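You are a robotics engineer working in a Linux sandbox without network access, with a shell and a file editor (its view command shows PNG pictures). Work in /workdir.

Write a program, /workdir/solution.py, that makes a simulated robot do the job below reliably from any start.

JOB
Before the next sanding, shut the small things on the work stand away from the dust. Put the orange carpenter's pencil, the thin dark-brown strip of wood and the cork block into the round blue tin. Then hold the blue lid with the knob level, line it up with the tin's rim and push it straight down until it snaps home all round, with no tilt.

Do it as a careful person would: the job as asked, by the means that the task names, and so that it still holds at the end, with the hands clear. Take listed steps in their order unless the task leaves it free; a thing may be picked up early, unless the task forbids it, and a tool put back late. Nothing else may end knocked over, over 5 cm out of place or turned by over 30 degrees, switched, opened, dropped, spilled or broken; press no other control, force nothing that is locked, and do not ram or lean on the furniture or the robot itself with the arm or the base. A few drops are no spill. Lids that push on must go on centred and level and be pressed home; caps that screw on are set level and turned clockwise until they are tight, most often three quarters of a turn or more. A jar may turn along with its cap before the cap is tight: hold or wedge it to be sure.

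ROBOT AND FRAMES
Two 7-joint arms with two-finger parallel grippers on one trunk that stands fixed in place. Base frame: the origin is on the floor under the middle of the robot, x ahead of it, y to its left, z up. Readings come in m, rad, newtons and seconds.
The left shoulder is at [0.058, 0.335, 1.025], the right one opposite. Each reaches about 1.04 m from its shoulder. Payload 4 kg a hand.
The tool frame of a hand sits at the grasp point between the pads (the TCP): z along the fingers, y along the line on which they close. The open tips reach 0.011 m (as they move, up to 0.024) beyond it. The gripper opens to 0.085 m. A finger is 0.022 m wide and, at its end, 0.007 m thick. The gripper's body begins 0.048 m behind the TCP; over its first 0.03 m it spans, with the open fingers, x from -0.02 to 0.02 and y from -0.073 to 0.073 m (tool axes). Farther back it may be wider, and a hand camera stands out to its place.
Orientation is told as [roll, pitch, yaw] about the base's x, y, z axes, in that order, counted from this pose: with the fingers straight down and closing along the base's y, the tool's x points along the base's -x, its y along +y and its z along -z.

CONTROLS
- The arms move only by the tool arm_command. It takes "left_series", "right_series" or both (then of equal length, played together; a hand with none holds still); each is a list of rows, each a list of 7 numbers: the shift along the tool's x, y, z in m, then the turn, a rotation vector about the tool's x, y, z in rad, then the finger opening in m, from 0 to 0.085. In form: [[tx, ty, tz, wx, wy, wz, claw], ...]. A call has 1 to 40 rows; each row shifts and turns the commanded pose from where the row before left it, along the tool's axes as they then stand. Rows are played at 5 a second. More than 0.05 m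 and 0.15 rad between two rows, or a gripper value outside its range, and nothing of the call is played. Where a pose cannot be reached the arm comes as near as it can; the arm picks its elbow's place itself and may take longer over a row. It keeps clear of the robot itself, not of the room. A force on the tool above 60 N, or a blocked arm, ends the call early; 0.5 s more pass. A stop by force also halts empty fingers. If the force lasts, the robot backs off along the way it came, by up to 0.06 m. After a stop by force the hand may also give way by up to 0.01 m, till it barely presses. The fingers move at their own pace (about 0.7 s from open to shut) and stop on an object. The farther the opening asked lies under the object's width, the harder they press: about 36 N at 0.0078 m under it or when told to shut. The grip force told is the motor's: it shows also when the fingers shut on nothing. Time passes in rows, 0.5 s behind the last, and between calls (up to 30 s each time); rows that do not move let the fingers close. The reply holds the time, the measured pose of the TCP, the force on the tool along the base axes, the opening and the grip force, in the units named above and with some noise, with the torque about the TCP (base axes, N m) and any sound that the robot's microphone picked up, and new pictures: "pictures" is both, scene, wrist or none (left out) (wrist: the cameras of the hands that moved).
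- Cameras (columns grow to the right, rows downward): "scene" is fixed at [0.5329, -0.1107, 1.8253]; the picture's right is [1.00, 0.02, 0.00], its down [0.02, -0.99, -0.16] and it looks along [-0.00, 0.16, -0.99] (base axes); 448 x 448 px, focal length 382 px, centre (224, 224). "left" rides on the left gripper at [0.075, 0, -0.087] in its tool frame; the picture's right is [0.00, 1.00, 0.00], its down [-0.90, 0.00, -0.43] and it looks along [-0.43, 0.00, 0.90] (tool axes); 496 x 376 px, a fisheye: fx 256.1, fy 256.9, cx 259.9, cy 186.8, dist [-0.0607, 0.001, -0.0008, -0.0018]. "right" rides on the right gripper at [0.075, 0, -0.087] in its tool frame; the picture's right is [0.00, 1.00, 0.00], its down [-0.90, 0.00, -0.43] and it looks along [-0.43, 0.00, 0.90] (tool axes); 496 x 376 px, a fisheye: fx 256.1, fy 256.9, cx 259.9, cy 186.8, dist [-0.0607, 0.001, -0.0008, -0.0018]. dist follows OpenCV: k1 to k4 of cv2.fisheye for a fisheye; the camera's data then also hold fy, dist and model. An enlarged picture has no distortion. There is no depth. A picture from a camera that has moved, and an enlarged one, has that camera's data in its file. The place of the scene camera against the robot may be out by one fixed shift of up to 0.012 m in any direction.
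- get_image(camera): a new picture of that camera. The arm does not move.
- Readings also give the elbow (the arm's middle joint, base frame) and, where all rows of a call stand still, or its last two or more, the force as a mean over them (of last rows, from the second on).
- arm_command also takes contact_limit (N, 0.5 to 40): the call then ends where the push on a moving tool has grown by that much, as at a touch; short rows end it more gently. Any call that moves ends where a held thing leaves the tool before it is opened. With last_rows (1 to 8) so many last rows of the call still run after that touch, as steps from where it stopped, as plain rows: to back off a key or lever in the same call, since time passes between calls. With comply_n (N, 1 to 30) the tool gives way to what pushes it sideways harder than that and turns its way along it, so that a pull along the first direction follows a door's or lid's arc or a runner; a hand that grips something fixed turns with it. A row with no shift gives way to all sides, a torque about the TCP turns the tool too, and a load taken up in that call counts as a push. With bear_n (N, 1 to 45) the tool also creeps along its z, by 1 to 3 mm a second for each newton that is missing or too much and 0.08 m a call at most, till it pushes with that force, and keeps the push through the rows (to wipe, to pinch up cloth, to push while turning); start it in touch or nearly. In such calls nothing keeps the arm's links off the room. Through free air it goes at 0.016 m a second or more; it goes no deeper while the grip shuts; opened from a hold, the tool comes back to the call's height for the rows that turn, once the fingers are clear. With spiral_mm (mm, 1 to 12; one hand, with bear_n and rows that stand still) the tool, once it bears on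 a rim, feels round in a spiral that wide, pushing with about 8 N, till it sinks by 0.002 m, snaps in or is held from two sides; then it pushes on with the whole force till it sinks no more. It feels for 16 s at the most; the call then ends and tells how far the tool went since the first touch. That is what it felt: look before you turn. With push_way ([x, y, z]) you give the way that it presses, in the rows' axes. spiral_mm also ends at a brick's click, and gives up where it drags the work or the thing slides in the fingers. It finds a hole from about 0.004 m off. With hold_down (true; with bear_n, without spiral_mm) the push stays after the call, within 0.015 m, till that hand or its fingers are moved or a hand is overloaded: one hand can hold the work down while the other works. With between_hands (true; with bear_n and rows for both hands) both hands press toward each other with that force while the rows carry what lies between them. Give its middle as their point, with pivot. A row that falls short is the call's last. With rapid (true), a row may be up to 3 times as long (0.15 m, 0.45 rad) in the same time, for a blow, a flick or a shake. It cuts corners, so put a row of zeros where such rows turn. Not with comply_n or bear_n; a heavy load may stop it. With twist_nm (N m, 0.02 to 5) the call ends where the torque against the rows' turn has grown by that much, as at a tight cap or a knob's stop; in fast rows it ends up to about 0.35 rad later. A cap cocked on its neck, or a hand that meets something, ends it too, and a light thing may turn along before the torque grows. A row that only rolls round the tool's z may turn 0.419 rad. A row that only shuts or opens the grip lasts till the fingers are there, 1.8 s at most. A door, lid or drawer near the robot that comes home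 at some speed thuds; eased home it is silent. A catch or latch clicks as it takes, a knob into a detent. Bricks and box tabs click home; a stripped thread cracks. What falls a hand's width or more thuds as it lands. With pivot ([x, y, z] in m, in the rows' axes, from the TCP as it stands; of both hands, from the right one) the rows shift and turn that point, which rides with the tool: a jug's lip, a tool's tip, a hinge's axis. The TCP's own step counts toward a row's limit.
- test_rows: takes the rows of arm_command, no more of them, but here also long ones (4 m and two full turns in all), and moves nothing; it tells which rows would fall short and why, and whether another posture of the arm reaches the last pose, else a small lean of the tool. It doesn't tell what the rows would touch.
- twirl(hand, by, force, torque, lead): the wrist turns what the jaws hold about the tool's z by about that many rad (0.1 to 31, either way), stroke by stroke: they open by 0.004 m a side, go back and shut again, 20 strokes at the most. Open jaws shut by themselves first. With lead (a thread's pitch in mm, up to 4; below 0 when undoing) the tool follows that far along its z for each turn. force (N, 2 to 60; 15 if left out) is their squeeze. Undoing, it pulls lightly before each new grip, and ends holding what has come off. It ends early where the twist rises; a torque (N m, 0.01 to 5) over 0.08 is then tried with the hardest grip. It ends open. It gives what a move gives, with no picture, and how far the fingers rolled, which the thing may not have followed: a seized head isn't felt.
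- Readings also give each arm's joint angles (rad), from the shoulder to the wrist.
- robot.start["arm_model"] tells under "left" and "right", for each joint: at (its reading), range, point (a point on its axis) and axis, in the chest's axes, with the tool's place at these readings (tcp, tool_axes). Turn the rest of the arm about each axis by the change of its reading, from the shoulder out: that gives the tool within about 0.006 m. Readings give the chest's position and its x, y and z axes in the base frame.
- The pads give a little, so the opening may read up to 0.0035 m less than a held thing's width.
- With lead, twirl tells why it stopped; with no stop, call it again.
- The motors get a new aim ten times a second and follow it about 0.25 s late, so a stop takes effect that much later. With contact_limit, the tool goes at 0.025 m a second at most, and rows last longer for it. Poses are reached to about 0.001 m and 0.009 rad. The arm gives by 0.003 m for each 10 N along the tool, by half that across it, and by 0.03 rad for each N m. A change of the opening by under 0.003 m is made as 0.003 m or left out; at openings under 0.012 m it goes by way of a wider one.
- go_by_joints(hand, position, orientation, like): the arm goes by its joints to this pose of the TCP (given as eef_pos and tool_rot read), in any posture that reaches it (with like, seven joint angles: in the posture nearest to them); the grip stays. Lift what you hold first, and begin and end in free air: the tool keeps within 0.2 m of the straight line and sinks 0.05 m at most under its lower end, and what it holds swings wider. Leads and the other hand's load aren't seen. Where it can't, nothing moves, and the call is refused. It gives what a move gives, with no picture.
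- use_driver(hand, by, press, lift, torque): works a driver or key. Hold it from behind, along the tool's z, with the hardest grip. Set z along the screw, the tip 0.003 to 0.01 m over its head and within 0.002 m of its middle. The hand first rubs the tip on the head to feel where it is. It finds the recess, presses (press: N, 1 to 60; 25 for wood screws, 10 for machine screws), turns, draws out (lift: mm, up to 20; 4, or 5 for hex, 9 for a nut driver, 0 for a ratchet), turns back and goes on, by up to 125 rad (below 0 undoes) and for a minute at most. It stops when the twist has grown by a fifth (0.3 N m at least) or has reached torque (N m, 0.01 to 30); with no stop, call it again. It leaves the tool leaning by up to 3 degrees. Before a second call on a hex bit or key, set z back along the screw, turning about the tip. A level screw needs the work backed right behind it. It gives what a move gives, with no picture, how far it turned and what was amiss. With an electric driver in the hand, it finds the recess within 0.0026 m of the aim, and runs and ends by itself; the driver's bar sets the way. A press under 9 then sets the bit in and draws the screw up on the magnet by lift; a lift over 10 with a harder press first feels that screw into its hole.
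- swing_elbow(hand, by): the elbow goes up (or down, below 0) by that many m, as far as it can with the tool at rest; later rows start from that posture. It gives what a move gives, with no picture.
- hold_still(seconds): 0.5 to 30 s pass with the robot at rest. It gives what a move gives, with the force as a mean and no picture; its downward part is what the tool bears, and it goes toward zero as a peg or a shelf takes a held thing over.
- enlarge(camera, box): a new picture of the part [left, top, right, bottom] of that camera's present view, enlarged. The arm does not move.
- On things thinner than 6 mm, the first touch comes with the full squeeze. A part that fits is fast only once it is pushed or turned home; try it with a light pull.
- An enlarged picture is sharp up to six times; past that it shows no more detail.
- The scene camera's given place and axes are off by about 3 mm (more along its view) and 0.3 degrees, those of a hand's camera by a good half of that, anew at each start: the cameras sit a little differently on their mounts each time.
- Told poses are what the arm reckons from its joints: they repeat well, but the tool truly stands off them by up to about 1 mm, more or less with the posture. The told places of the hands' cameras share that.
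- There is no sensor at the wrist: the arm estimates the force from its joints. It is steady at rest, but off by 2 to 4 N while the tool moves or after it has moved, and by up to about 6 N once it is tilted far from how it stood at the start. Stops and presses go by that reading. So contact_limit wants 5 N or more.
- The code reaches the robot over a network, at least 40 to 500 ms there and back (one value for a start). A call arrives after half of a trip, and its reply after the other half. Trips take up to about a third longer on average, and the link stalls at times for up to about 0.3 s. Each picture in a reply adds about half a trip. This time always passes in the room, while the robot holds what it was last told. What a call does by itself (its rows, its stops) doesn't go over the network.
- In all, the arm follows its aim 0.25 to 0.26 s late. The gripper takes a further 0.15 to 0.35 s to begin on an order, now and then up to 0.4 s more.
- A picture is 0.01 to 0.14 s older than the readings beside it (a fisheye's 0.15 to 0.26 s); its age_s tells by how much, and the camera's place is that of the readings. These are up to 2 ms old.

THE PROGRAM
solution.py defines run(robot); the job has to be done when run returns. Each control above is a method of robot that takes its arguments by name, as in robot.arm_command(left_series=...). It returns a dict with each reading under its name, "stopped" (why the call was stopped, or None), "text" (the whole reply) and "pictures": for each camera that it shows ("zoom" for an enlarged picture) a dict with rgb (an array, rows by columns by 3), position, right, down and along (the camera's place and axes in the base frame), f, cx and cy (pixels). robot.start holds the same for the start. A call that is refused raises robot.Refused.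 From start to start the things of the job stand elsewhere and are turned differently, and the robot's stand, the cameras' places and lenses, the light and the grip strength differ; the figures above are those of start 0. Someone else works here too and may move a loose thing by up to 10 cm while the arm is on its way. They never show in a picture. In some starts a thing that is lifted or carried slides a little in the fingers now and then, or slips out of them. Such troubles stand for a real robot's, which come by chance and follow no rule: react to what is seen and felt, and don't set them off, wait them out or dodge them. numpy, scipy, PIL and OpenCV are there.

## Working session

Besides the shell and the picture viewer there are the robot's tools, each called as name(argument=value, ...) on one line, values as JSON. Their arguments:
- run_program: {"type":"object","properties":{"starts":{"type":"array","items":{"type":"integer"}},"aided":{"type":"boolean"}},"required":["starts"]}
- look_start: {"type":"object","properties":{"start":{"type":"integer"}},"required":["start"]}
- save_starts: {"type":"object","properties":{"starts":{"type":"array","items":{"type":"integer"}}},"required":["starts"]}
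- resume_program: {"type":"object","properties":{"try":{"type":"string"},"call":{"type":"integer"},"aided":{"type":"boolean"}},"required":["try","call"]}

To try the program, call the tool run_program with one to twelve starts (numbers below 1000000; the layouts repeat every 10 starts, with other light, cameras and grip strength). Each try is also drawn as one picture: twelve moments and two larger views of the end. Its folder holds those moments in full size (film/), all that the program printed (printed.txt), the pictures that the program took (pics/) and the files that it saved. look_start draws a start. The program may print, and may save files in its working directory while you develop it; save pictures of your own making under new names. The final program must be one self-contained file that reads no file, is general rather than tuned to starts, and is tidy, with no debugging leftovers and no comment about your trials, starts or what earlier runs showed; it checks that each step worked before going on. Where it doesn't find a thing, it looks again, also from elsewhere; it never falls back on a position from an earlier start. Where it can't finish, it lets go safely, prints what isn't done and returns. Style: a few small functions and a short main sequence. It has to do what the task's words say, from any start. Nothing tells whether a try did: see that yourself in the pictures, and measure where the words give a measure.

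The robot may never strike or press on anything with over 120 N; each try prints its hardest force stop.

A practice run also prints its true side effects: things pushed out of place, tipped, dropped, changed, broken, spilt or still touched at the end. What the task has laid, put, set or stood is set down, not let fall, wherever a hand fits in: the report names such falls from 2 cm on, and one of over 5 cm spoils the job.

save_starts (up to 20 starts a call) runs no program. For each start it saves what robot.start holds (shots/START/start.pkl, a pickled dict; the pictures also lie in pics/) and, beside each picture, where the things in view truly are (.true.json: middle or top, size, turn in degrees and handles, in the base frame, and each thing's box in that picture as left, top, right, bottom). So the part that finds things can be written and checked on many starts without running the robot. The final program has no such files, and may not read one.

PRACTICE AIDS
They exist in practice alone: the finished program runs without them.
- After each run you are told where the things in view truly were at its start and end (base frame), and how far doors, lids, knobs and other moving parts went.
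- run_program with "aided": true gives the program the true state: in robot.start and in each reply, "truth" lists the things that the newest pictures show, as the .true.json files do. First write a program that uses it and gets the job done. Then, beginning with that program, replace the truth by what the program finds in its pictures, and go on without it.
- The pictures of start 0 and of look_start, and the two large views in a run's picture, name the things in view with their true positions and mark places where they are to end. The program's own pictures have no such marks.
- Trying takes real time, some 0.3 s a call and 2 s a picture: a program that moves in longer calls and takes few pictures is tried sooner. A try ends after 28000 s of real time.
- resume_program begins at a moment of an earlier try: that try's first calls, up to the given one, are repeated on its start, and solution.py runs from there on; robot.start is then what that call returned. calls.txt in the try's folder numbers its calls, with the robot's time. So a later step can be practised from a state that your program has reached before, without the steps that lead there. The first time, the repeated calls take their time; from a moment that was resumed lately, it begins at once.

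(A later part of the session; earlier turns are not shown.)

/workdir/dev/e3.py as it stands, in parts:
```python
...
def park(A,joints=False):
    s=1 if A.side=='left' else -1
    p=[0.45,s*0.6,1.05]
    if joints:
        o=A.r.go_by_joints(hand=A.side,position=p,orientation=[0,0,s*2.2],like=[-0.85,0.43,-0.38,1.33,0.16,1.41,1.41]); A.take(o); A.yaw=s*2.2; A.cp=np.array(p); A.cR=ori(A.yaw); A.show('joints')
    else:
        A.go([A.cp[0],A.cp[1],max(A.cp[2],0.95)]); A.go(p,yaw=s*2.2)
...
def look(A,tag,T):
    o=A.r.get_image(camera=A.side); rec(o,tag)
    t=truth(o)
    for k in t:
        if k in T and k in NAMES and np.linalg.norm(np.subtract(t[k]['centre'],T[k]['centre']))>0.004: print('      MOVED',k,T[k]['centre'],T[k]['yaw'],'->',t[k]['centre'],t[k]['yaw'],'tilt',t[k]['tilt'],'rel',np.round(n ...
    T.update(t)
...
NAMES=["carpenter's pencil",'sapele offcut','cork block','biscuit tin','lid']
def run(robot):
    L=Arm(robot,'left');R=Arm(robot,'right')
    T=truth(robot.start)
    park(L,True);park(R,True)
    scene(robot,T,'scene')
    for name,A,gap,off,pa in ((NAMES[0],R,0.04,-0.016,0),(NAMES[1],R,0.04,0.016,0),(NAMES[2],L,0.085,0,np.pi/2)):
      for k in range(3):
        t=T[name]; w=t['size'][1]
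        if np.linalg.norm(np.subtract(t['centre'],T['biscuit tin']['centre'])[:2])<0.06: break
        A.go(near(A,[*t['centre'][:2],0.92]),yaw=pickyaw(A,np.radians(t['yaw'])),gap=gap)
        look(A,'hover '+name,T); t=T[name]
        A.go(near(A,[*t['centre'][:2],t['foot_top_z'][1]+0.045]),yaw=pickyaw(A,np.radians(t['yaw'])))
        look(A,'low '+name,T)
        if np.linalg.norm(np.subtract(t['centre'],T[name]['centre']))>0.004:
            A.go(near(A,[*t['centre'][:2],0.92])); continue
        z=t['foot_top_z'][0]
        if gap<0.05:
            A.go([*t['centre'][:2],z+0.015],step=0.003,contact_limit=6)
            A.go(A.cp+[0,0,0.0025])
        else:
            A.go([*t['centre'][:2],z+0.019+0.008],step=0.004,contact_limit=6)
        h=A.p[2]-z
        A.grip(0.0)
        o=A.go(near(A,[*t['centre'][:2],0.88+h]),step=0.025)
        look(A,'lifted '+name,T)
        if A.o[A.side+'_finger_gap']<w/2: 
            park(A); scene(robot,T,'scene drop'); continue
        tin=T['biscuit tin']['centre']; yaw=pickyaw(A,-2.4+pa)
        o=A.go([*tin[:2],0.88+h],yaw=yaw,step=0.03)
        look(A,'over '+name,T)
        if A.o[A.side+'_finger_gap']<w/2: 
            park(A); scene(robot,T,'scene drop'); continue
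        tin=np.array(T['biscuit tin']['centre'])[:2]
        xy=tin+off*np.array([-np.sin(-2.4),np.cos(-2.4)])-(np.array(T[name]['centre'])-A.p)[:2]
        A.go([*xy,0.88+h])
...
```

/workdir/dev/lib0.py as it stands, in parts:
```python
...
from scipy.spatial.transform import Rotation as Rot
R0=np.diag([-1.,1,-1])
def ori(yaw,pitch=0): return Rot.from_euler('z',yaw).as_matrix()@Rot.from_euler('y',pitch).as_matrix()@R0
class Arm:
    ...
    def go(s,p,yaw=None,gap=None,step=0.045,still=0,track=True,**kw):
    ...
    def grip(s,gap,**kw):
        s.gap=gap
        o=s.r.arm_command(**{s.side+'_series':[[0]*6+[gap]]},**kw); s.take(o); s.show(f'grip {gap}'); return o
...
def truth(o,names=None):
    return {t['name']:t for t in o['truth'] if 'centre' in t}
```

run_program(starts=[1,2,3,4,5,7], aided=true)

```text
start 1: the program ran to its end; ended at 139 s after 88 calls; force stops 0; side effects: none; picture: runs/006_start1/film.png
truly, at the start (base frame, m): carpenter's pencil middle [0.662, -0.22, 0.759], turned -172.0 degrees; biscuit tin top [0.44, 0.0, 0.778], turned 180.0 degrees; sapele offcut middle [0.687, -0.398, 0.759], turned 95.0 degrees; cork block middle [0.7, 0.2, 0.771], turned 180.0 degrees; biscuit tin middle [0.44, 0.0, 0.816], turned 180.0 degrees; orbital sander switch middle [0.48, -0.47, 0.92], turned to 0.1 degrees (shut 0.0, open 50.0); lid middle [0.45, -0.25, 0.791], turned 180.0 degrees; long MDF board middle [0.45, -0.24, 0.765], turned -79.0 degrees; orbital sander middle [0.464, -0.467, 0.841], turned -100.0 degrees
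truly, at the end (base frame, m): carpenter's pencil middle [0.429, 0.011, 0.781], turned -137.0 degrees; biscuit tin top [0.44, 0.0, 0.778], turned 180.0 degrees; sapele offcut middle [0.451, -0.011, 0.781], turned 43.0 degrees; cork block middle [0.44, 0.0, 0.8], turned 133.0 degrees; biscuit tin middle [0.44, 0.0, 0.816], turned 180.0 degrees; orbital sander switch middle [0.48, -0.47, 0.92], turned to -0.0 degrees (shut 0.0, open 50.0); orbital sander middle [0.464, -0.467, 0.841], turned -101.0 degrees; 120 grit sanding disc middle [0.475, -0.805, 0.757], turned -140.0 degrees; 180 grit sanding disc middle [0.6, -0.81, 0.757], turned 180.0 degrees; cordless work light switch middle [0.796, -0.66, 0.842], turned to -0.0 degrees (shut 0.0, open 50.0); work light's battery pack release key middle [0.774, -0.525, 0.802], turned to -0.0 degrees (shut 0.0, open 14.0); work light's battery pack middle [0.765, -0.467, 0.799], turned -171.0 degrees; cordless work light middle [0.786, -0.599, 0.796], turned -171.0 degrees
truly, parts that move: orbital sander switch turns from 0 (shut) to 50 (open) degrees: 0.1 at the start, 0 to 0.1 on the way, -0 at the end; cordless work light switch turns from 0 (shut) to 50 (open) degrees: -0 at the start, -0 to -0 on the way, -0 at the end; work light's battery pack release key turns from 0 (shut) to 14 (open) degrees: -0 at the start, -0 to -0 on the way, -0 at the end
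.0 -> [0.44, -0.001, 0.863] -180.0 tilt 0 rel [ 0.0001 -0.0001 -0.0262]
{'name': 'lid', 'centre': [0.44, -0.001, 0.863], 'size': [0.202, 0.202, 0.034], 'yaw': -180.0, 'tilt': 0, 'foot_top_z': [0.846, 0.88], 'handles': [[0.44, -0.001, 0.876]]}
128.0 r -> [0.4404, -0.0007, 0.8872] -2.00 got [0.4399, -0.001, 0.8891] [0.0, 0.0, -2.0] F [0.0, 2.8, 2.4] T [-0.22, 0.21, -0.14] gap 0.0208 25.1 q [0.48, 0.64, -0.37, 1.53, 0.26, 1.01, 0.22] []
129.3 r -> [0.4404, -0.0007, 0.8852] -2.00 got [0.4399, -0.0005, 0.8879] [0.0, 0.002, -2.0] F [-0.6, 2.6, 4.3] T [-0.21, 0.24, -0.14] gap 0.0208 25.5 q [0.48, 0.64, -0.37, 1.54, 0.26, 1.01, 0.22] ['heard: snap']
{'name': 'lid', 'centre': [0.44, 0.0, 0.862], 'size': [0.202, 0.202, 0.034], 'yaw': -180.0, 'tilt': 0, 'foot_top_z': [0.845, 0.879], 'handles': [[0.44, 0.0, 0.874]]}
130.4 r -> [0.4404, -0.0007, 0.8879] -2.00 got [0.4399, -0.0005, 0.888] [0.0, 0.002, -2.0] F [0.6, 3.9, -0.9] T [-0.13, 0.18, -0.14] gap 0.0208 24.6 q [0.48, 0.64, -0.37, 1.54, 0.26, 1.01, 0.22] []
131.9 r grip 0.05 got [0.4402, -0.0015, 0.8876] [0.0, 0.0, -2.0] F [0.5, 1.7, -1.1] T [-0.24, 0.14, -0.13] gap 0.0499 0.1 q [0.48, 0.64, -0.37, 1.54, 0.26, 1.01, 0.22] []
133.7 r -> [0.4404, -0.0007, 0.95] -2.00 got [0.4406, -0.0006, 0.9488] [0.0, 0.0, -2.0] F [-1.8, 0.0, 0.0] T [0.14, -0.25, -0.02] gap 0.0499 0.1 q [0.48, 0.57, -0.39, 1.44, 0.22, 1.17, 0.25] []
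134.9 r -> [0.4404, -0.0007, 0.95] -2.00 got [0.4406, -0.0007, 0.9489] [0.0, 0.0, -2.0] F [-1.7, 0.1, 0.0] T [0.12, -0.25, 0.0] gap 0.0499 0.0 q [0.48, 0.57, -0.39, 1.44, 0.22, 1.17, 0.25] []
138.3 r -> [0.45, -0.6, 1.05] -2.20 got [0.4502, -0.6008, 1.0484] [-0.004, 0.007, -2.199] F [1.9, 0.6, 0.3] T [-0.33, 0.21, -0.26] gap 0.0499 0.0 q [-0.67, 0.41, -0.09, 1.33, 0.03, 1.4, 1.52] []
{'name': "carpenter's pencil", 'centre': [0.429, 0.011, 0.781], 'size': [0.17, 0.013, 0.007], 'yaw': -137.0, 'tilt': 0, 'foot_top_z': [0.778, 0.785]}
{'name': 'sapele offcut', 'centre': [0.451, -0.011, 0.781], 'size': [0.13, 0.016, 0.006], 'yaw': 43.0, 'tilt': 0, 'foot_top_z': [0.778, 0.784]}
{'name': 'cork block', 'centre': [0.44, 0.0, 0.8], 'size': [0.11, 0.06, 0.03], 'yaw': 133.0, 'tilt': 2, 'foot_top_z': [0.783, 0.816]}
{'name': 'biscuit tin', 'centre': [0.44, 0.0, 0.816], 'size': [0.196, 0.196, 0.085], 'yaw': 180.0, 'tilt': 0, 'foot_top_z': [0.774, 0.859]}
{'name': 'lid', 'centre': [0.44, 0.0, 0.862], 'size': [0.202, 0.202, 0.034], 'yaw': -180.0, 'tilt': 0, 'foot_top_z': [0.845, 0.879], 'handles': [[0.44, 0.0, 0.874]]}

start 2: the program ran to its end; ended at 182 s after 117 calls; force stops 0; side effects: none; picture: runs/006_start2/film.png
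truly, at the start (base frame, m): carpenter's pencil middle [0.662, -0.17, 0.759], turned -172.0 degrees; biscuit tin top [0.44, 0.05, 0.778], turned 180.0 degrees; sapele offcut middle [0.695, -0.276, 0.759], turned -117.0 degrees; cork block middle [0.7, 0.25, 0.771], turned 180.0 degrees; biscuit tin middle [0.44, 0.05, 0.816], turned 180.0 degrees; orbital sander switch middle [0.48, -0.42, 0.92], turned to 0.1 degrees (shut 0.0, open 50.0); lid middle [0.45, -0.2, 0.791], turned 180.0 degrees; long MDF board middle [0.45, -0.19, 0.765], turned -79.0 degrees; orbital sander middle [0.464, -0.417, 0.841], turned -100.0 degrees; 120 grit sanding disc middle [0.545, 0.275, 0.757], turned -160.0 degrees
truly, at the end (base frame, m): carpenter's pencil middle [0.425, 0.072, 0.781], turned -134.0 degrees; biscuit tin top [0.437, 0.061, 0.778], turned -177.0 degrees; sapele offcut middle [0.448, 0.05, 0.781], turned -134.0 degrees; cork block middle [0.436, 0.061, 0.8], turned 136.0 degrees; biscuit tin middle [0.437, 0.061, 0.816], turned -177.0 degrees; orbital sander switch middle [0.48, -0.421, 0.92], turned to -0.0 degrees (shut 0.0, open 50.0); orbital sander middle [0.464, -0.417, 0.841], turned -101.0 degrees; 120 grit sanding disc middle [0.475, -0.755, 0.757], turned -140.0 degrees; 180 grit sanding disc middle [0.6, -0.76, 0.757], turned 180.0 degrees; cordless work light switch middle [0.796, -0.61, 0.842], turned to -0.0 degrees (shut 0.0, open 50.0); work light's battery pack release key middle [0.774, -0.475, 0.802], turned to -0.0 degrees (shut 0.0, open 14.0); cordless work light middle [0.786, -0.549, 0.796], turned -171.0 degrees; work light's battery pack middle [0.765, -0.417, 0.799], turned -171.0 degrees; 120 grit sanding disc middle [0.545, 0.275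, 0.757], turned -160.0 degrees
truly, parts that move: orbital sander switch turns from 0 (shut) to 50 (open) degrees: 0.1 at the start, 0 to 0.1 on the way, -0 at the end; cordless work light switch turns from 0 (shut) to 50 (open) degrees: -0 at the start, -0 to -0 on the way, -0 at the end; work light's battery pack release key turns from 0 (shut) to 14 (open) degrees: -0 at the start, -0 to -0 on the way, -0 at the end
.69, -0.4, 1.37, 0.28, 1.12, 0.14] []
169.1 r -> [0.4384, 0.0552, 0.8888] -2.00 got [0.4402, 0.0569, 0.9122] [0.005, 0.019, -2.002] F [-5.7, -6.3, 35.3] T [-0.09, 0.17, 0.08] gap 0.0 19.9 q [0.57, 0.69, -0.4, 1.37, 0.28, 1.12, 0.14] []
170.4 r -> [0.4384, 0.0552, 0.8868] -2.00 got [0.4402, 0.057, 0.9121] [0.007, 0.023, -2.002] F [-5.6, -5.4, 38.0] T [-0.06, 0.16, 0.06] gap 0.0 20.3 q [0.57, 0.69, -0.4, 1.37, 0.28, 1.12, 0.14] []
171.7 r -> [0.4384, 0.0552, 0.8848] -2.00 got [0.44, 0.0573, 0.9124] [0.007, 0.024, -2.002] F [-6.2, -6.2, 41.0] T [-0.07, 0.19, 0.06] gap 0.0 19.9 q [0.57, 0.69, -0.4, 1.37, 0.28, 1.11, 0.14] []
{'name': 'lid', 'centre': [0.44, 0.056, 0.871], 'size': [0.202, 0.202, 0.034], 'yaw': -176.0, 'tilt': 6, 'foot_top_z': [0.84, 0.902], 'handles': [[0.441, 0.054, 0.883]]}
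173.1 r -> [0.4384, 0.0552, 0.9124] -2.00 got [0.439, 0.0543, 0.9128] [0.0, 0.004, -2.002] F [-0.2, 1.1, 1.2] T [-0.19, 0.15, -0.03] gap 0.0 20.5 q [0.57, 0.69, -0.4, 1.35, 0.27, 1.14, 0.15] []
174.8 r grip 0.05 got [0.4389, 0.055, 0.9123] [0.002, 0.004, -2.002] F [-1.1, -0.2, 1.2] T [-0.11, -0.37, -0.02] gap 0.0504 0.0 q [0.57, 0.69, -0.39, 1.36, 0.27, 1.14, 0.14] []
175.8 r -> [0.4389, 0.0528, 0.95] -2.00 got [0.4397, 0.052, 0.9506] [0.002, 0.006, -2.002] F [-0.5, -0.1, -0.2] T [-0.14, 0.09, -0.02] gap 0.0504 0.1 q [0.56, 0.65, -0.4, 1.3, 0.26, 1.23, 0.16] []
177.1 r -> [0.4389, 0.0528, 0.95] -2.00 got [0.4397, 0.052, 0.9497] [0.002, 0.004, -2.002] F [0.0, 0.5, 0.3] T [-0.3, 0.13, -0.09] gap 0.0504 0.1 q [0.56, 0.65, -0.4, 1.3, 0.26, 1.23, 0.16] []
181.6 r -> [0.45, -0.6, 1.05] -2.20 got [0.45, -0.5998, 1.0511] [0.003, -0.002, -2.201] F [-0.1, -1.1, 0.2] T [0.12, -0.03, -0.08] gap 0.0504 0.0 q [-0.68, 0.4, -0.11, 1.34, 0.04, 1.4, 1.51] []
{'name': "carpenter's pencil", 'centre': [0.425, 0.072, 0.781], 'size': [0.17, 0.013, 0.007], 'yaw': -134.0, 'tilt': 0, 'foot_top_z': [0.778, 0.785]}
{'name': 'sapele offcut', 'centre': [0.448, 0.05, 0.781], 'size': [0.13, 0.016, 0.006], 'yaw': -134.0, 'tilt': 0, 'foot_top_z': [0.778, 0.784]}
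{'name': 'cork block', 'centre': [0.436, 0.061, 0.8], 'size': [0.11, 0.06, 0.03], 'yaw': 136.0, 'tilt': 2, 'foot_top_z': [0.783, 0.816]}
{'name': 'biscuit tin', 'centre': [0.437, 0.061, 0.816], 'size': [0.196, 0.196, 0.085], 'yaw': -177.0, 'tilt': 0, 'foot_top_z': [0.774, 0.859]}
{'name': 'lid', 'centre': [0.438, 0.055, 0.87], 'size': [0.202, 0.202, 0.034], 'yaw': -177.0, 'tilt': 6, 'foot_top_z': [0.842, 0.899], 'handles': [[0.439, 0.053, 0.883]]}

start 3: the program ran to its end; ended at 126 s after 89 calls; force stops 0; side effects: none; picture: runs/006_start3/film.png
truly, at the start (base frame, m): carpenter's pencil middle [0.662, -0.17, 0.759], turned -172.0 degrees; biscuit tin top [0.44, 0.05, 0.778], turned 180.0 degrees; sapele offcut middle [0.672, -0.327, 0.759], turned 83.0 degrees; cork block middle [0.7, 0.25, 0.771], turned 180.0 degrees; biscuit tin middle [0.44, 0.05, 0.816], turned 180.0 degrees; orbital sander switch middle [0.48, -0.42, 0.92], turned to 0.1 degrees (shut 0.0, open 50.0); lid middle [0.45, -0.2, 0.791], turned 180.0 degrees; orbital sander middle [0.464, -0.417, 0.841], turned -100.0 degrees; long MDF board middle [0.45, -0.19, 0.765], turned -79.0 degrees
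truly, at the end (base frame, m): carpenter's pencil middle [0.43, 0.061, 0.781], turned -138.0 degrees; biscuit tin top [0.441, 0.05, 0.778], turned 180.0 degrees; sapele offcut middle [0.451, 0.039, 0.781], turned 43.0 degrees; cork block middle [0.441, 0.051, 0.8], turned 132.0 degrees; biscuit tin middle [0.441, 0.05, 0.816], turned 180.0 degrees; orbital sander switch middle [0.48, -0.42, 0.92], turned to -0.0 degrees (shut 0.0, open 50.0); orbital sander middle [0.464, -0.417, 0.841], turned -101.0 degrees; 120 grit sanding disc middle [0.475, -0.755, 0.757], turned -140.0 degrees; 180 grit sanding disc middle [0.6, -0.76, 0.757], turned 180.0 degrees; cordless work light switch middle [0.796, -0.61, 0.842], turned to -0.0 degrees (shut 0.0, open 50.0); work light's battery pack release key middle [0.774, -0.475, 0.802], turned to -0.0 degrees (shut 0.0, open 14.0); cordless work light middle [0.786, -0.549, 0.796], turned -171.0 degrees; work light's battery pack middle [0.765, -0.417, 0.799], turned -171.0 degrees; 120 grit sanding disc middle [0.545, 0.275, 0.757], turned -160.0 degrees
truly, parts that move: orbital sander switch turns from 0 (shut) to 50 (open) degrees: 0.1 at the start, 0 to 0.1 on the way, -0 at the end; cordless work light switch turns from 0 (shut) to 50 (open) degrees: -0 at the start, -0 to -0 on the way, -0 at the end; work light's battery pack release key turns from 0 (shut) to 14 (open) degrees: -0 at the start, -0 to -0 on the way, -0 at the end
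 0.05, 0.876]]}
114.7 r -> [0.4398, 0.051, 0.8871] -2.00 got [0.4407, 0.0508, 0.889] [-0.004, 0.0, -2.004] F [-3.1, -0.9, 2.7] T [-0.26, -0.03, 0.05] gap 0.0208 43.6 q [0.58, 0.71, -0.35, 1.39, 0.26, 1.08, 0.16] []
115.9 r -> [0.4398, 0.051, 0.8851] -2.00 got [0.4406, 0.0509, 0.8888] [-0.004, 0.0, -2.004] F [-2.8, -0.9, 5.9] T [-0.29, -0.02, 0.05] gap 0.0208 43.8 q [0.58, 0.71, -0.35, 1.39, 0.26, 1.08, 0.16] []
117.1 r -> [0.4398, 0.051, 0.8831] -2.00 got [0.44, 0.0508, 0.8877] [-0.004, 0.0, -2.004] F [-4.1, -2.3, 8.5] T [-0.29, 0.12, 0.07] gap 0.0208 43.4 q [0.58, 0.71, -0.35, 1.39, 0.26, 1.08, 0.16] ['heard: snap']
{'name': 'lid', 'centre': [0.441, 0.05, 0.862], 'size': [0.202, 0.202, 0.034], 'yaw': 180.0, 'tilt': 0, 'foot_top_z': [0.845, 0.879], 'handles': [[0.441, 0.05, 0.874]]}
118.0 r -> [0.4398, 0.051, 0.8877] -2.00 got [0.4401, 0.0509, 0.8878] [-0.004, 0.0, -2.004] F [-2.7, -0.4, 0.0] T [-0.26, 0.01, 0.08] gap 0.0208 44.4 q [0.58, 0.71, -0.35, 1.39, 0.26, 1.08, 0.16] []
119.3 r grip 0.05 got [0.4408, 0.0511, 0.887] [-0.004, -0.002, -2.004] F [0.4, 0.9, -0.3] T [-0.17, 0.16, 0.01] gap 0.0505 0.0 q [0.58, 0.72, -0.35, 1.39, 0.26, 1.08, 0.16] []
120.3 r -> [0.4398, 0.051, 0.95] -2.00 got [0.4412, 0.0511, 0.9502] [-0.004, 0.0, -2.004] F [-0.5, 0.8, -0.7] T [-0.07, 0.04, 0.08] gap 0.0505 0.1 q [0.58, 0.65, -0.37, 1.29, 0.23, 1.24, 0.19] []
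121.2 r -> [0.4398, 0.051, 0.95] -2.00 got [0.4414, 0.0514, 0.9492] [-0.004, -0.002, -2.004] F [0.0, 0.7, -0.3] T [-0.04, 0.13, 0.08] gap 0.0505 0.1 q [0.58, 0.65, -0.36, 1.29, 0.23, 1.24, 0.18] []
125.5 r -> [0.45, -0.6, 1.05] -2.20 got [0.4503, -0.5992, 1.0506] [-0.003, -0.004, -2.202] F [0.7, 1.1, -0.3] T [-0.2, 0.14, -0.01] gap 0.0505 0.2 q [-0.65, 0.41, -0.07, 1.33, 0.03, 1.41, 1.52] []
{'name': "carpenter's pencil", 'centre': [0.43, 0.061, 0.781], 'size': [0.17, 0.013, 0.007], 'yaw': -138.0, 'tilt': 0, 'foot_top_z': [0.778, 0.785]}
{'name': 'sapele offcut', 'centre': [0.451, 0.039, 0.781], 'size': [0.13, 0.016, 0.006], 'yaw': 43.0, 'tilt': 0, 'foot_top_z': [0.778, 0.784]}
{'name': 'cork block', 'centre': [0.441, 0.051, 0.8], 'size': [0.11, 0.06, 0.03], 'yaw': 132.0, 'tilt': 2, 'foot_top_z': [0.783, 0.816]}
{'name': 'biscuit tin', 'centre': [0.441, 0.05, 0.816], 'size': [0.196, 0.196, 0.085], 'yaw': 180.0, 'tilt': 0, 'foot_top_z': [0.774, 0.859]}
{'name': 'lid', 'centre': [0.441, 0.05, 0.862], 'size': [0.202, 0.202, 0.034], 'yaw': 180.0, 'tilt': 0, 'foot_top_z': [0.845, 0.879], 'handles': [[0.441, 0.05, 0.874]]}

start 4: the program ran to its end; ended at 146 s after 88 calls; force stops 0; side effects: none; picture: runs/006_start4/film.png
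truly, at the start (base frame, m): carpenter's pencil middle [0.662, -0.17, 0.759], turned -172.0 degrees; biscuit tin top [0.44, 0.05, 0.778], turned 180.0 degrees; sapele offcut middle [0.686, -0.278, 0.759], turned 92.0 degrees; cork block middle [0.701, 0.215, 0.771], turned 91.0 degrees; biscuit tin middle [0.44, 0.05, 0.816], turned 180.0 degrees; orbital sander switch middle [0.48, -0.42, 0.92], turned to 0.1 degrees (shut 0.0, open 50.0); 120 grit sanding disc middle [0.545, 0.275, 0.757], turned -160.0 degrees; lid middle [0.45, -0.2, 0.791], turned 180.0 degrees; orbital sander middle [0.464, -0.417, 0.841], turned -100.0 degrees; long MDF board middle [0.45, -0.19, 0.765], turned -79.0 degrees; worn sanding disc middle [0.68, 0.015, 0.757], turned -130.0 degrees
truly, at the end (base frame, m): carpenter's pencil middle [0.43, 0.061, 0.781], turned -138.0 degrees; biscuit tin top [0.44, 0.05, 0.778], turned 180.0 degrees; sapele offcut middle [0.452, 0.038, 0.781], turned 42.0 degrees; cork block middle [0.441, 0.049, 0.8], turned 132.0 degrees; biscuit tin middle [0.44, 0.05, 0.816], turned 180.0 degrees; orbital sander switch middle [0.48, -0.42, 0.92], turned to -0.0 degrees (shut 0.0, open 50.0); orbital sander middle [0.464, -0.417, 0.841], turned -101.0 degrees; 120 grit sanding disc middle [0.475, -0.755, 0.757], turned -140.0 degrees; 180 grit sanding disc middle [0.6, -0.76, 0.757], turned 180.0 degrees; cordless work light switch middle [0.796, -0.61, 0.842], turned to -0.0 degrees (shut 0.0, open 50.0); work light's battery pack release key middle [0.774, -0.475, 0.802], turned to -0.0 degrees (shut 0.0, open 14.0); cordless work light middle [0.786, -0.549, 0.796], turned -171.0 degrees; work light's battery pack middle [0.765, -0.417, 0.799],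 turned -171.0 degrees; 120 grit sanding disc middle [0.545, 0.275, 0.757], turned -160.0 degrees
truly, parts that move: orbital sander switch turns from 0 (shut) to 50 (open) degrees: 0.1 at the start, 0 to 0.1 on the way, -0 at the end; cordless work light switch turns from 0 (shut) to 50 (open) degrees: -0 at the start, -0 to -0 on the way, -0 at the end; work light's battery pack release key turns from 0 (shut) to 14 (open) degrees: -0 at the start, -0 to -0 on the way, -0 at the end
05, 0.863] 180.0 tilt 0 rel [ 0.0002 -0.0004 -0.0262]
{'name': 'lid', 'centre': [0.441, 0.05, 0.863], 'size': [0.202, 0.202, 0.034], 'yaw': 180.0, 'tilt': 0, 'foot_top_z': [0.846, 0.88], 'handles': [[0.441, 0.05, 0.876]]}
134.8 r -> [0.4406, 0.0502, 0.8872] -2.00 got [0.4409, 0.0506, 0.8891] [0.002, 0.004, -2.004] F [-1.7, -0.1, 4.0] T [-0.02, -0.22, 0.13] gap 0.0208 38.6 q [0.58, 0.71, -0.35, 1.4, 0.26, 1.08, 0.16] []
136.2 r -> [0.4406, 0.0502, 0.8852] -2.00 got [0.4405, 0.0506, 0.888] [0.002, 0.005, -2.004] F [-2.9, -1.3, 6.0] T [-0.1, -0.23, 0.11] gap 0.0208 39.2 q [0.58, 0.71, -0.35, 1.4, 0.26, 1.07, 0.16] ['heard: snap']
{'name': 'lid', 'centre': [0.44, 0.05, 0.862], 'size': [0.202, 0.202, 0.034], 'yaw': 180.0, 'tilt': 0, 'foot_top_z': [0.845, 0.879], 'handles': [[0.44, 0.05, 0.874]]}
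137.6 r -> [0.4406, 0.0502, 0.888] -2.00 got [0.4405, 0.0507, 0.888] [0.002, 0.004, -2.002] F [-1.3, 0.4, 1.0] T [-0.08, -0.29, 0.13] gap 0.0208 38.7 q [0.58, 0.71, -0.35, 1.4, 0.26, 1.07, 0.16] []
138.9 r grip 0.05 got [0.4405, 0.0506, 0.888] [0.002, 0.004, -2.004] F [-1.1, 0.4, 0.6] T [-0.06, -0.29, 0.13] gap 0.0504 0.2 q [0.58, 0.71, -0.35, 1.4, 0.26, 1.07, 0.16] []
140.1 r -> [0.4406, 0.0502, 0.95] -2.00 got [0.4407, 0.0499, 0.95] [-0.002, 0.002, -2.002] F [-0.7, -0.9, 0.5] T [0.08, -0.08, 0.11] gap 0.0504 0.0 q [0.58, 0.65, -0.37, 1.3, 0.23, 1.23, 0.18] []
141.4 r -> [0.4406, 0.0502, 0.95] -2.00 got [0.4411, 0.0502, 0.9497] [-0.002, 0.0, -2.002] F [-0.6, -0.8, 0.7] T [0.12, -0.12, 0.08] gap 0.0504 0.2 q [0.58, 0.65, -0.37, 1.3, 0.23, 1.24, 0.18] []
145.2 r -> [0.45, -0.6, 1.05] -2.20 got [0.4499, -0.6005, 1.0496] [-0.002, 0.001, -2.199] F [-1.0, -0.5, 0.8] T [-0.01, -0.17, 0.12] gap 0.0504 0.1 q [-0.66, 0.41, -0.07, 1.33, 0.03, 1.4, 1.53] []
{'name': "carpenter's pencil", 'centre': [0.43, 0.061, 0.781], 'size': [0.17, 0.013, 0.007], 'yaw': -138.0, 'tilt': 0, 'foot_top_z': [0.778, 0.785]}
{'name': 'sapele offcut', 'centre': [0.452, 0.038, 0.781], 'size': [0.13, 0.016, 0.006], 'yaw': 42.0, 'tilt': 0, 'foot_top_z': [0.778, 0.784]}
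{'name': 'cork block', 'centre': [0.441, 0.049, 0.8], 'size': [0.11, 0.06, 0.03], 'yaw': 132.0, 'tilt': 2, 'foot_top_z': [0.783, 0.816]}
{'name': 'biscuit tin', 'centre': [0.44, 0.05, 0.816], 'size': [0.196, 0.196, 0.085], 'yaw': 180.0, 'tilt': 0, 'foot_top_z': [0.774, 0.859]}
{'name': 'lid', 'centre': [0.44, 0.05, 0.862], 'size': [0.202, 0.202, 0.034], 'yaw': 180.0, 'tilt': 0, 'foot_top_z': [0.845, 0.879], 'handles': [[0.44, 0.05, 0.874]]}

start 5: the program ran to its end; ended at 151 s after 88 calls; force stops 0; side effects: none; picture: runs/006_start5/film.png
truly, at the start (base frame, m): carpenter's pencil middle [0.612, -0.12, 0.759], turned -172.0 degrees; biscuit tin top [0.39, 0.1, 0.778], turned 180.0 degrees; sapele offcut middle [0.641, -0.215, 0.759], turned 114.0 degrees; cork block middle [0.65, 0.3, 0.771], turned 180.0 degrees; biscuit tin middle [0.39, 0.1, 0.816], turned 180.0 degrees; orbital sander switch middle [0.43, -0.37, 0.92], turned to 0.1 degrees (shut 0.0, open 50.0); lid middle [0.4, -0.15, 0.791], turned 180.0 degrees; long MDF board middle [0.4, -0.14, 0.765], turned -79.0 degrees; orbital sander middle [0.414, -0.367, 0.841], turned -100.0 degrees; worn sanding disc middle [0.63, 0.065, 0.757], turned -130.0 degrees
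truly, at the end (base frame, m): carpenter's pencil middle [0.381, 0.112, 0.781], turned -138.0 degrees; biscuit tin top [0.392, 0.1, 0.778], turned 180.0 degrees; sapele offcut middle [0.403, 0.089, 0.781], turned 43.0 degrees; cork block middle [0.392, 0.101, 0.8], turned 132.0 degrees; biscuit tin middle [0.392, 0.1, 0.816], turned 180.0 degrees; orbital sander switch middle [0.43, -0.37, 0.92], turned to -0.0 degrees (shut 0.0, open 50.0); 120 grit sanding disc middle [0.425, -0.705, 0.757], turned -140.0 degrees; orbital sander middle [0.414, -0.367, 0.841], turned -101.0 degrees; 180 grit sanding disc middle [0.55, -0.71, 0.757], turned 180.0 degrees; cordless work light switch middle [0.746, -0.56, 0.842], turned to -0.0 degrees (shut 0.0, open 50.0); cordless work light middle [0.736, -0.499, 0.796], turned -171.0 degrees; 120 grit sanding disc middle [0.495, 0.325, 0.757], turned -160.0 degrees; work light's battery pack release key middle [0.724, -0.425, 0.802], turned to -0.0 degrees (shut 0.0, open 14.0); work light's battery pack middle [0.715, -0.367, 0.799], turned -171.0 degrees
truly, parts that move: orbital sander switch turns from 0 (shut) to 50 (open) degrees: 0.1 at the start, 0 to 0.1 on the way, -0 at the end; cordless work light switch turns from 0 (shut) to 50 (open) degrees: -0 at the start, -0 to -0 on the way, -0 at the end; work light's battery pack release key turns from 0 (shut) to 14 (open) degrees: -0 at the start, -0 to -0 on the way, -0 at the end
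> [0.391, 0.101, 0.864] 180.0 tilt 0 rel [-0.0009 -0.0008 -0.0234]
{'name': 'lid', 'centre': [0.391, 0.101, 0.864], 'size': [0.202, 0.202, 0.034], 'yaw': 180.0, 'tilt': 0, 'foot_top_z': [0.846, 0.881], 'handles': [[0.391, 0.101, 0.876]]}
138.8 r -> [0.391, 0.1014, 0.8854] -2.00 got [0.3927, 0.1019, 0.8883] [0.004, 0.002, -2.002] F [-1.5, 0.0, 2.1] T [-0.08, 0.1, 0.0] gap 0.0207 26.8 q [0.71, 0.73, -0.36, 1.37, 0.27, 1.09, 0.02] []
140.2 r -> [0.391, 0.1014, 0.8834] -2.00 got [0.392, 0.1017, 0.8872] [0.004, 0.002, -2.002] F [-1.8, -1.2, 4.0] T [-0.15, 0.04, 0.13] gap 0.0207 27.4 q [0.72, 0.73, -0.36, 1.37, 0.27, 1.09, 0.02] ['heard: snap']
{'name': 'lid', 'centre': [0.391, 0.1, 0.862], 'size': [0.202, 0.202, 0.034], 'yaw': 180.0, 'tilt': 0, 'foot_top_z': [0.845, 0.879], 'handles': [[0.391, 0.1, 0.874]]}
141.7 r -> [0.391, 0.1014, 0.8872] -2.00 got [0.3925, 0.1015, 0.8872] [0.004, 0.0, -2.002] F [-0.9, 1.2, -3.0] T [-0.18, 0.05, 0.08] gap 0.0207 27.1 q [0.71, 0.73, -0.36, 1.37, 0.27, 1.09, 0.02] []
143.2 r grip 0.05 got [0.3927, 0.1024, 0.8878] [0.004, 0.0, -2.002] F [1.3, -0.3, -1.7] T [0.11, 0.22, -0.01] gap 0.05 0.1 q [0.71, 0.73, -0.36, 1.37, 0.27, 1.09, 0.02] []
144.5 r -> [0.391, 0.1014, 0.95] -2.00 got [0.3926, 0.1022, 0.9507] [0.004, 0.002, -2.002] F [0.4, 1.9, -0.7] T [-0.02, 0.11, 0.24] gap 0.05 0.0 q [0.71, 0.66, -0.38, 1.27, 0.24, 1.25, 0.05] []
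145.9 r -> [0.391, 0.1014, 0.95] -2.00 got [0.3928, 0.1022, 0.9507] [0.002, 0.0, -2.002] F [0.5, 1.8, -0.6] T [-0.1, 0.15, 0.16] gap 0.05 0.0 q [0.71, 0.67, -0.38, 1.26, 0.24, 1.25, 0.05] []
150.7 r -> [0.45, -0.6, 1.05] -2.20 got [0.4509, -0.5986, 1.0505] [-0.002, -0.003, -2.205] F [-0.8, 0.2, 0.4] T [-0.2, -0.19, 0.07] gap 0.05 0.1 q [-0.62, 0.4, -0.02, 1.33, 0.01, 1.4, 1.53] []
{'name': "carpenter's pencil", 'centre': [0.381, 0.112, 0.781], 'size': [0.17, 0.013, 0.007], 'yaw': -138.0, 'tilt': 0, 'foot_top_z': [0.778, 0.785]}
{'name': 'sapele offcut', 'centre': [0.403, 0.089, 0.781], 'size': [0.13, 0.016, 0.006], 'yaw': 43.0, 'tilt': 0, 'foot_top_z': [0.778, 0.784]}
{'name': 'cork block', 'centre': [0.392, 0.101, 0.8], 'size': [0.11, 0.06, 0.03], 'yaw': 132.0, 'tilt': 2, 'foot_top_z': [0.783, 0.816]}
{'name': 'biscuit tin', 'centre': [0.392, 0.1, 0.816], 'size': [0.196, 0.196, 0.085], 'yaw': 180.0, 'tilt': 0, 'foot_top_z': [0.774, 0.859]}
{'name': 'lid', 'centre': [0.392, 0.1, 0.861], 'size': [0.202, 0.202, 0.034], 'yaw': 180.0, 'tilt': 0, 'foot_top_z': [0.844, 0.878], 'handles': [[0.392, 0.1, 0.874]]}

start 7: the program ran to its end; ended at 131 s after 89 calls; force stops 0; side effects: none; picture: runs/006_start7/film.png
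truly, at the start (base frame, m): carpenter's pencil middle [0.712, -0.12, 0.759], turned -172.0 degrees; biscuit tin top [0.49, 0.1, 0.778], turned 180.0 degrees; sapele offcut middle [0.736, -0.256, 0.759], turned -99.0 degrees; cork block middle [0.75, 0.3, 0.771], turned 180.0 degrees; biscuit tin middle [0.49, 0.1, 0.816], turned 180.0 degrees; orbital sander switch middle [0.53, -0.37, 0.92], turned to 0.1 degrees (shut 0.0, open 50.0); lid middle [0.5, -0.15, 0.791], turned 180.0 degrees; long MDF board middle [0.5, -0.14, 0.765], turned -79.0 degrees; orbital sander middle [0.514, -0.367, 0.841], turned -100.0 degrees; 120 grit sanding disc middle [0.595, 0.325, 0.757], turned -160.0 degrees
truly, at the end (base frame, m): carpenter's pencil middle [0.479, 0.111, 0.781], turned -137.0 degrees; biscuit tin top [0.49, 0.1, 0.778], turned 180.0 degrees; sapele offcut middle [0.501, 0.089, 0.781], turned -137.0 degrees; cork block middle [0.491, 0.099, 0.8], turned 132.0 degrees; biscuit tin middle [0.49, 0.1, 0.816], turned 180.0 degrees; orbital sander switch middle [0.53, -0.37, 0.92], turned to -0.0 degrees (shut 0.0, open 50.0); 120 grit sanding disc middle [0.525, -0.705, 0.757], turned -140.0 degrees; orbital sander middle [0.514, -0.367, 0.841], turned -101.0 degrees; 180 grit sanding disc middle [0.65, -0.71, 0.757], turned 180.0 degrees; 120 grit sanding disc middle [0.595, 0.325, 0.757], turned -160.0 degrees; cordless work light switch middle [0.846, -0.56, 0.842], turned to -0.0 degrees (shut 0.0, open 50.0)
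truly, parts that move: orbital sander switch turns from 0 (shut) to 50 (open) degrees: 0.1 at the start, 0 to 0.1 on the way, -0 at the end; cordless work light switch turns from 0 (shut) to 50 (open) degrees: -0 at the start, -0 to -0 on the way, -0 at the end
88], 'handles': [[0.491, 0.1, 0.876]]}
120.6 r -> [0.4907, 0.1004, 0.8871] -2.00 got [0.4912, 0.1004, 0.889] [0.0, 0.005, -1.998] F [-0.7, -0.7, 3.3] T [0.0, 0.33, 0.16] gap 0.0209 30.1 q [0.66, 0.86, -0.27, 1.08, 0.22, 1.23, 0.23] []
121.8 r -> [0.4907, 0.1004, 0.8851] -2.00 got [0.4911, 0.1006, 0.8888] [0.002, 0.005, -1.998] F [-0.8, -1.5, 6.3] T [-0.04, 0.35, 0.16] gap 0.0209 29.6 q [0.66, 0.86, -0.27, 1.08, 0.22, 1.23, 0.23] []
122.9 r -> [0.4907, 0.1004, 0.8831] -2.00 got [0.4908, 0.1004, 0.888] [0.002, 0.005, -1.998] F [-2.2, -1.9, 7.4] T [-0.04, 0.33, 0.12] gap 0.0209 29.9 q [0.66, 0.86, -0.27, 1.08, 0.22, 1.22, 0.23] ['heard: snap']
{'name': 'lid', 'centre': [0.49, 0.1, 0.862], 'size': [0.202, 0.202, 0.034], 'yaw': -180.0, 'tilt': 0, 'foot_top_z': [0.845, 0.879], 'handles': [[0.49, 0.1, 0.874]]}
123.9 r -> [0.4907, 0.1004, 0.888] -2.00 got [0.4908, 0.1004, 0.888] [0.002, 0.005, -1.998] F [-1.0, 0.4, 0.4] T [0.06, 0.26, 0.12] gap 0.0209 29.7 q [0.66, 0.86, -0.27, 1.08, 0.22, 1.22, 0.23] []
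125.3 r grip 0.05 got [0.4913, 0.1003, 0.888] [0.002, 0.005, -1.998] F [1.5, 0.3, 0.5] T [-0.04, 0.31, 0.04] gap 0.0496 0.1 q [0.66, 0.86, -0.27, 1.08, 0.22, 1.22, 0.23] []
126.2 r -> [0.4907, 0.1004, 0.95] -2.00 got [0.491, 0.1, 0.9497] [0.002, 0.007, -1.998] F [1.1, 0.7, -1.1] T [0.13, 0.1, 0.05] gap 0.0496 0.2 q [0.66, 0.81, -0.28, 0.97, 0.2, 1.38, 0.25] []
127.2 r -> [0.4907, 0.1004, 0.95] -2.00 got [0.4912, 0.1003, 0.9497] [0.002, 0.005, -1.999] F [0.7, 1.1, -0.7] T [0.08, -0.01, 0.0] gap 0.0496 0.0 q [0.67, 0.81, -0.27, 0.97, 0.2, 1.38, 0.25] []
131.2 r -> [0.45, -0.6, 1.05] -2.20 got [0.4508, -0.6008, 1.0487] [0.0, 0.003, -2.203] F [-0.2, 1.3, 0.1] T [-0.19, -0.09, 0.09] gap 0.0496 0.0 q [-0.63, 0.4, -0.03, 1.34, 0.01, 1.4, 1.54] []
{'name': "carpenter's pencil", 'centre': [0.479, 0.111, 0.781], 'size': [0.17, 0.013, 0.007], 'yaw': -137.0, 'tilt': 0, 'foot_top_z': [0.778, 0.785]}
{'name': 'sapele offcut', 'centre': [0.501, 0.089, 0.781], 'size': [0.13, 0.016, 0.006], 'yaw': -137.0, 'tilt': 0, 'foot_top_z': [0.778, 0.784]}
{'name': 'cork block', 'centre': [0.491, 0.099, 0.8], 'size': [0.11, 0.06, 0.03], 'yaw': 132.0, 'tilt': 2, 'foot_top_z': [0.783, 0.816]}
{'name': 'biscuit tin', 'centre': [0.49, 0.1, 0.816], 'size': [0.196, 0.196, 0.085], 'yaw': 180.0, 'tilt': 0, 'foot_top_z': [0.774, 0.859]}
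{'name': 'lid', 'centre': [0.49, 0.1, 0.862], 'size': [0.202, 0.202, 0.034], 'yaw': -180.0, 'tilt': 0, 'foot_top_z': [0.845, 0.879], 'handles': [[0.49, 0.1, 0.874]]}
```

```bash
cd /workdir; grep -E "MOVED|heard|left the|grip 0|stopped" runs/006_start2/printed.txt | sed -E 's/ T \[[^]]*\]//; s/ q \[[^]]*\]//' | cut -c1-250 | grep -v "changed by as much"; for s in 1 3 4 5 7; do echo == $s; grep -E "heard|left the|MOVED" runs/006_start$s/printed.txt | awk '{print}' | grep -E "rel" | sed -E 's/MOVED//; s/\[[^]]*\] [-0-9.]+ -> //' | cut -c1-110| grep -vE "tilt 0 rel \[ ?-?0.00[01][0-9 ] +-?0.00[01]" ; done
```

```text
20.6 r grip 0.0 got [0.6622, -0.1695, 0.7811] [0.002, 0.001, -3.002] F [-0.8, -0.8, 0.5] gap 0.0128 24.8 []
      MOVED carpenter's pencil [0.662, -0.17, 0.759] -172.0 -> [0.661, -0.17, 0.883] -172.0 tilt 0 rel [-0.0009  0.0003 -0.0218]
      MOVED carpenter's pencil [0.661, -0.17, 0.883] -172.0 -> [0.44, 0.05, 0.881] -138.0 tilt 0 rel [ 0.0001  0.0005 -0.0241]
35.0 r grip 0.023 got [0.4293, 0.0616, 0.805] [0.002, 0.0, -2.402] F [1.1, 0.4, 0.7] gap 0.0232 0.0 []
      MOVED carpenter's pencil [0.44, 0.05, 0.881] -138.0 -> [0.429, 0.061, 0.781] -138.0 tilt 0 rel [ 0.000e+00  1.000e-04 -1.494e-01]
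47.6 r grip 0.0 got [0.6953, -0.2754, 0.7809] [0.0, -0.002, -2.038] F [-0.2, 1.0, -0.4] gap 0.016 24.7 []
      MOVED sapele offcut [0.695, -0.276, 0.759] -117.0 -> [0.695, -0.276, 0.882] -117.0 tilt 0 rel [-0.0001 -0.0005 -0.0225]
      MOVED sapele offcut [0.695, -0.276, 0.882] -117.0 -> [0.439, 0.049, 0.883] -137.0 tilt 0 rel [-0.0004 -0.0004 -0.0217]
62.7 r grip 0.026000000000000002 got [0.4516, 0.039, 0.8031] [0.002, 0.002, -2.396] F [-0.1, 0.2, 1.2] gap 0.0259 0.1 []
      MOVED sapele offcut [0.439, 0.049, 0.883] -137.0 -> [0.451, 0.038, 0.781] -137.0 tilt 0 rel [ 0.0002 -0.0003 -0.1493]
80.6 l grip 0.0 got [0.6988, 0.249, 0.7824] [0.0, -0.005, 3.138] F [-1.3, -0.4, -0.4] gap 0.06 24.1 []
      MOVED cork block [0.7, 0.25, 0.771] 180.0 -> [0.699, 0.25, 0.894] 180.0 tilt 0 rel [ 0.0005  0.0006 -0.0117]
      MOVED cork block [0.699, 0.25, 0.894] 180.0 -> [0.439, 0.05, 0.895] 133.0 tilt 0 rel [ 0.0011 -0.0005 -0.0115]
94.6 l grip 0.06999999999999999 got [0.438, 0.0503, 0.8119] [0.003, -0.002, 2.316] F [0.1, 0.5, 1.3] gap 0.0701 0.1 []
      MOVED cork block [0.439, 0.05, 0.895] 133.0 -> [0.439, 0.05, 0.8] 133.0 tilt 2 rel [ 0.0014 -0.0005 -0.1301]
119.3 r grip 0.0 got [0.4523, -0.199, 0.8171] [0.0, 0.0, -2.005] F [-1.7, -1.9, 0.7] gap 0.0208 24.9 []
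121.1 r -> [0.45, -0.2, 0.925] -2.00 got [0.4525, -0.1992, 0.8806] [0.001, 0.002, -2.005] F [-0.7, -1.6, 0.4] gap 0.0 19.7 ['stopped in row 4 (right hand): the held thing left the tool; the commanded pose is now the']
143.8 r grip 0.0 got [0.4504, -0.2021, 0.817] [0.0, -0.002, -2.002] F [-1.5, -0.7, 1.6] gap 0.0208 24.7 []
      MOVED lid [0.45, -0.202, 0.791] -178.0 -> [0.45, -0.202, 0.899] -178.0 tilt 0 rel [-0.0002  0.0004 -0.0262]
      MOVED lid [0.45, -0.202, 0.899] -178.0 -> [0.443, 0.048, 0.891] -177.0 tilt 10 rel [ 0.0011 -0.0018 -0.0347]
152.5 r -> [0.4389, 0.0528, 0.87] -2.00 got [0.4384, 0.0552, 0.9128] [0.0, 0.002, -2.0] F [-0.2, -0.7, -1.0] gap 0.0 20.5 ['stopped in row 3 (right hand): the held thing left the tool; the commanded pose is now the']
      MOVED carpenter's pencil [0.429, 0.062, 0.781] -137.0 -> [0.424, 0.071, 0.781] -134.0 tilt 0 rel [-0.0144  0.0158 -0.1318]
      MOVED sapele offcut [0.45, 0.039, 0.781] -137.0 -> [0.447, 0.049, 0.781] -134.0 tilt 0 rel [ 0.0086 -0.0062 -0.1318]
      MOVED cork block [0.438, 0.051, 0.8] 133.0 -> [0.435, 0.06, 0.8] 136.0 tilt 2 rel [-0.0034  0.0048 -0.1128]
      MOVED biscuit tin [0.44, 0.051, 0.816] -180.0 -> [0.436, 0.06, 0.816] -177.0 tilt 0 rel [-0.0024  0.0048 -0.0968]
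      MOVED lid [0.443, 0.048, 0.891] -177.0 -> [0.439, 0.053, 0.871] -176.0 tilt 6 rel [ 0.0006 -0.0022 -0.0418]
174.8 r grip 0.05 got [0.4389, 0.055, 0.9123] [0.002, 0.004, -2.002] F [-1.1, -0.2, 1.2] gap 0.0504 0.0 []
== 1
       carpenter's pencil [0.662, -0.221, 0.883] -172.0 tilt 0 rel [ 0.     -0.0008 -0.0212]
       cork block [0.44, 0.0, 0.8] 133.0 tilt 2 rel [ 0.0008 -0.0013 -0.1301]
== 3
       carpenter's pencil [0.662, -0.17, 0.883] -172.0 tilt 0 rel [ 0.     0.    -0.021]
       carpenter's pencil [0.429, 0.061, 0.781] -138.0 tilt 0 rel [ 0.     -0.0006 -0.1493]
       sapele offcut [0.44, 0.05, 0.883] 43.0 tilt 0 rel [ 0.     -0.0003 -0.0213]
       cork block [0.441, 0.05, 0.8] 132.0 tilt 2 rel [ 0.0016 -0.0004 -0.13  ]
       lid [0.451, -0.201, 0.899] 180.0 tilt 0 rel [ 0.     -0.0011 -0.0264]
== 4
       carpenter's pencil [0.662, -0.17, 0.883] -172.0 tilt 0 rel [ 0.      0.0002 -0.0217]
       sapele offcut [0.686, -0.278, 0.883] 92.0 tilt 0 rel [-0.0006  0.     -0.0217]
       cork block [0.44, 0.05, 0.895] 132.0 tilt 0 rel [ 0.0003  0.     -0.0124]
       cork block [0.441, 0.049, 0.8] 132.0 tilt 2 rel [ 0.0013 -0.0013 -0.1298]
== 5
       sapele offcut [0.402, 0.089, 0.781] 43.0 tilt 0 rel [-3.000e-04  1.000e-04 -1.485e-01]
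       cork block [0.39, 0.101, 0.8] 132.0 tilt 2 rel [ 0.0016  0.0011 -0.1303]
== 7
       carpenter's pencil [0.478, 0.111, 0.781] -137.0 tilt 0 rel [ 1.000e-04  2.000e-04 -1.482e-01]
       sapele offcut [0.49, 0.099, 0.882] -137.0 tilt 0 rel [ 0.     -0.0003 -0.0213]
       cork block [0.49, 0.101, 0.895] 132.0 tilt 0 rel [ 0.      0.0011 -0.0128]
       cork block [0.491, 0.099, 0.8] 132.0 tilt 2 rel [-0.0002  0.0005 -0.1303]
```

```bash
cd /workdir; python3 - <<'E'
s=open('dev/lib0.py').read()
s=s.replace("R0=np.diag","_print=print\ndef print(*a):\n    with open('log.txt','a') as f: _print(*a,file=f)\nR0=np.diag",1)
open('dev/lib0.py','w').write(s)
e3=open('dev/e3.py').read()
head=e3[:e3.index('def run(')]
open('dev/e4.py','w').write(head+'''
def run(robot):
    L=Arm(robot,'left');R=Arm(robot,'right')
    T=truth(robot.start)
    park(L,True);park(R,True)
    A=R
    lid=np.array(T['lid']['centre']); tin=np.array(T['biscuit tin']['centre'])
    A.go([*lid[:2],0.93],yaw=-2.0,gap=0.04)
    A.go([*lid[:2],0.83])
    A.go([*lid[:2],0.79],step=0.003,contact_limit=6)
    A.go(A.cp+[0,0,0.002])
    A.grip(0.0)
    A.go([*lid[:2],0.925],step=0.02)
    for off in (0.012,0.008,0.006,0.004,0.003,0.002):
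        A.go([*A.cp[:2],0.915]); A.go([*tin[:2],0.915]); look(A,'over lid',T)
        tin=np.array(T['biscuit tin']['centre'])
        xy=tin[:2]-(np.array(T['lid']['centre'])-A.p)[:2]+[0,off]
        A.go([*xy,0.915])
        A.go([*xy,0.87],step=0.003,contact_limit=5); look(A,'touch lid',T); _print(off,A.p,A.o['right_wrist_force'],T['lid']['centre'],T['lid']['tilt'],T['biscuit tin']['centre'])
        o=A.go(A.cp-[0,0,0.007],step=0.002,still=2); look(A,'press lid',T); _print('   ',A.p,A.o['right_wrist_force'],T['lid']['centre'],T['lid']['tilt'],T['biscuit tin']['centre'],'snap' in o['text'])
        if 'snap' in o['text']: break
    A.go([*A.cp[:2],A.p[2]])
    o=A.go(A.cp+[0,0,0.006],step=0.002,still=2); look(A,'pull',T);_print('  pull ',A.p,A.o['right_wrist_force'],T['lid']['centre'],T['lid']['tilt'],T['biscuit tin']['centre'],o['text'][-80:])
    A.go(A.cp-[0,0,0.006],step=0.002)
    A.grip(0.05)
    A.go([*xy,0.95]); look(A,'end',T)
''')
E
cat dev/lib0.py dev/e4.py > solution.py
```

```text
(no output)
```

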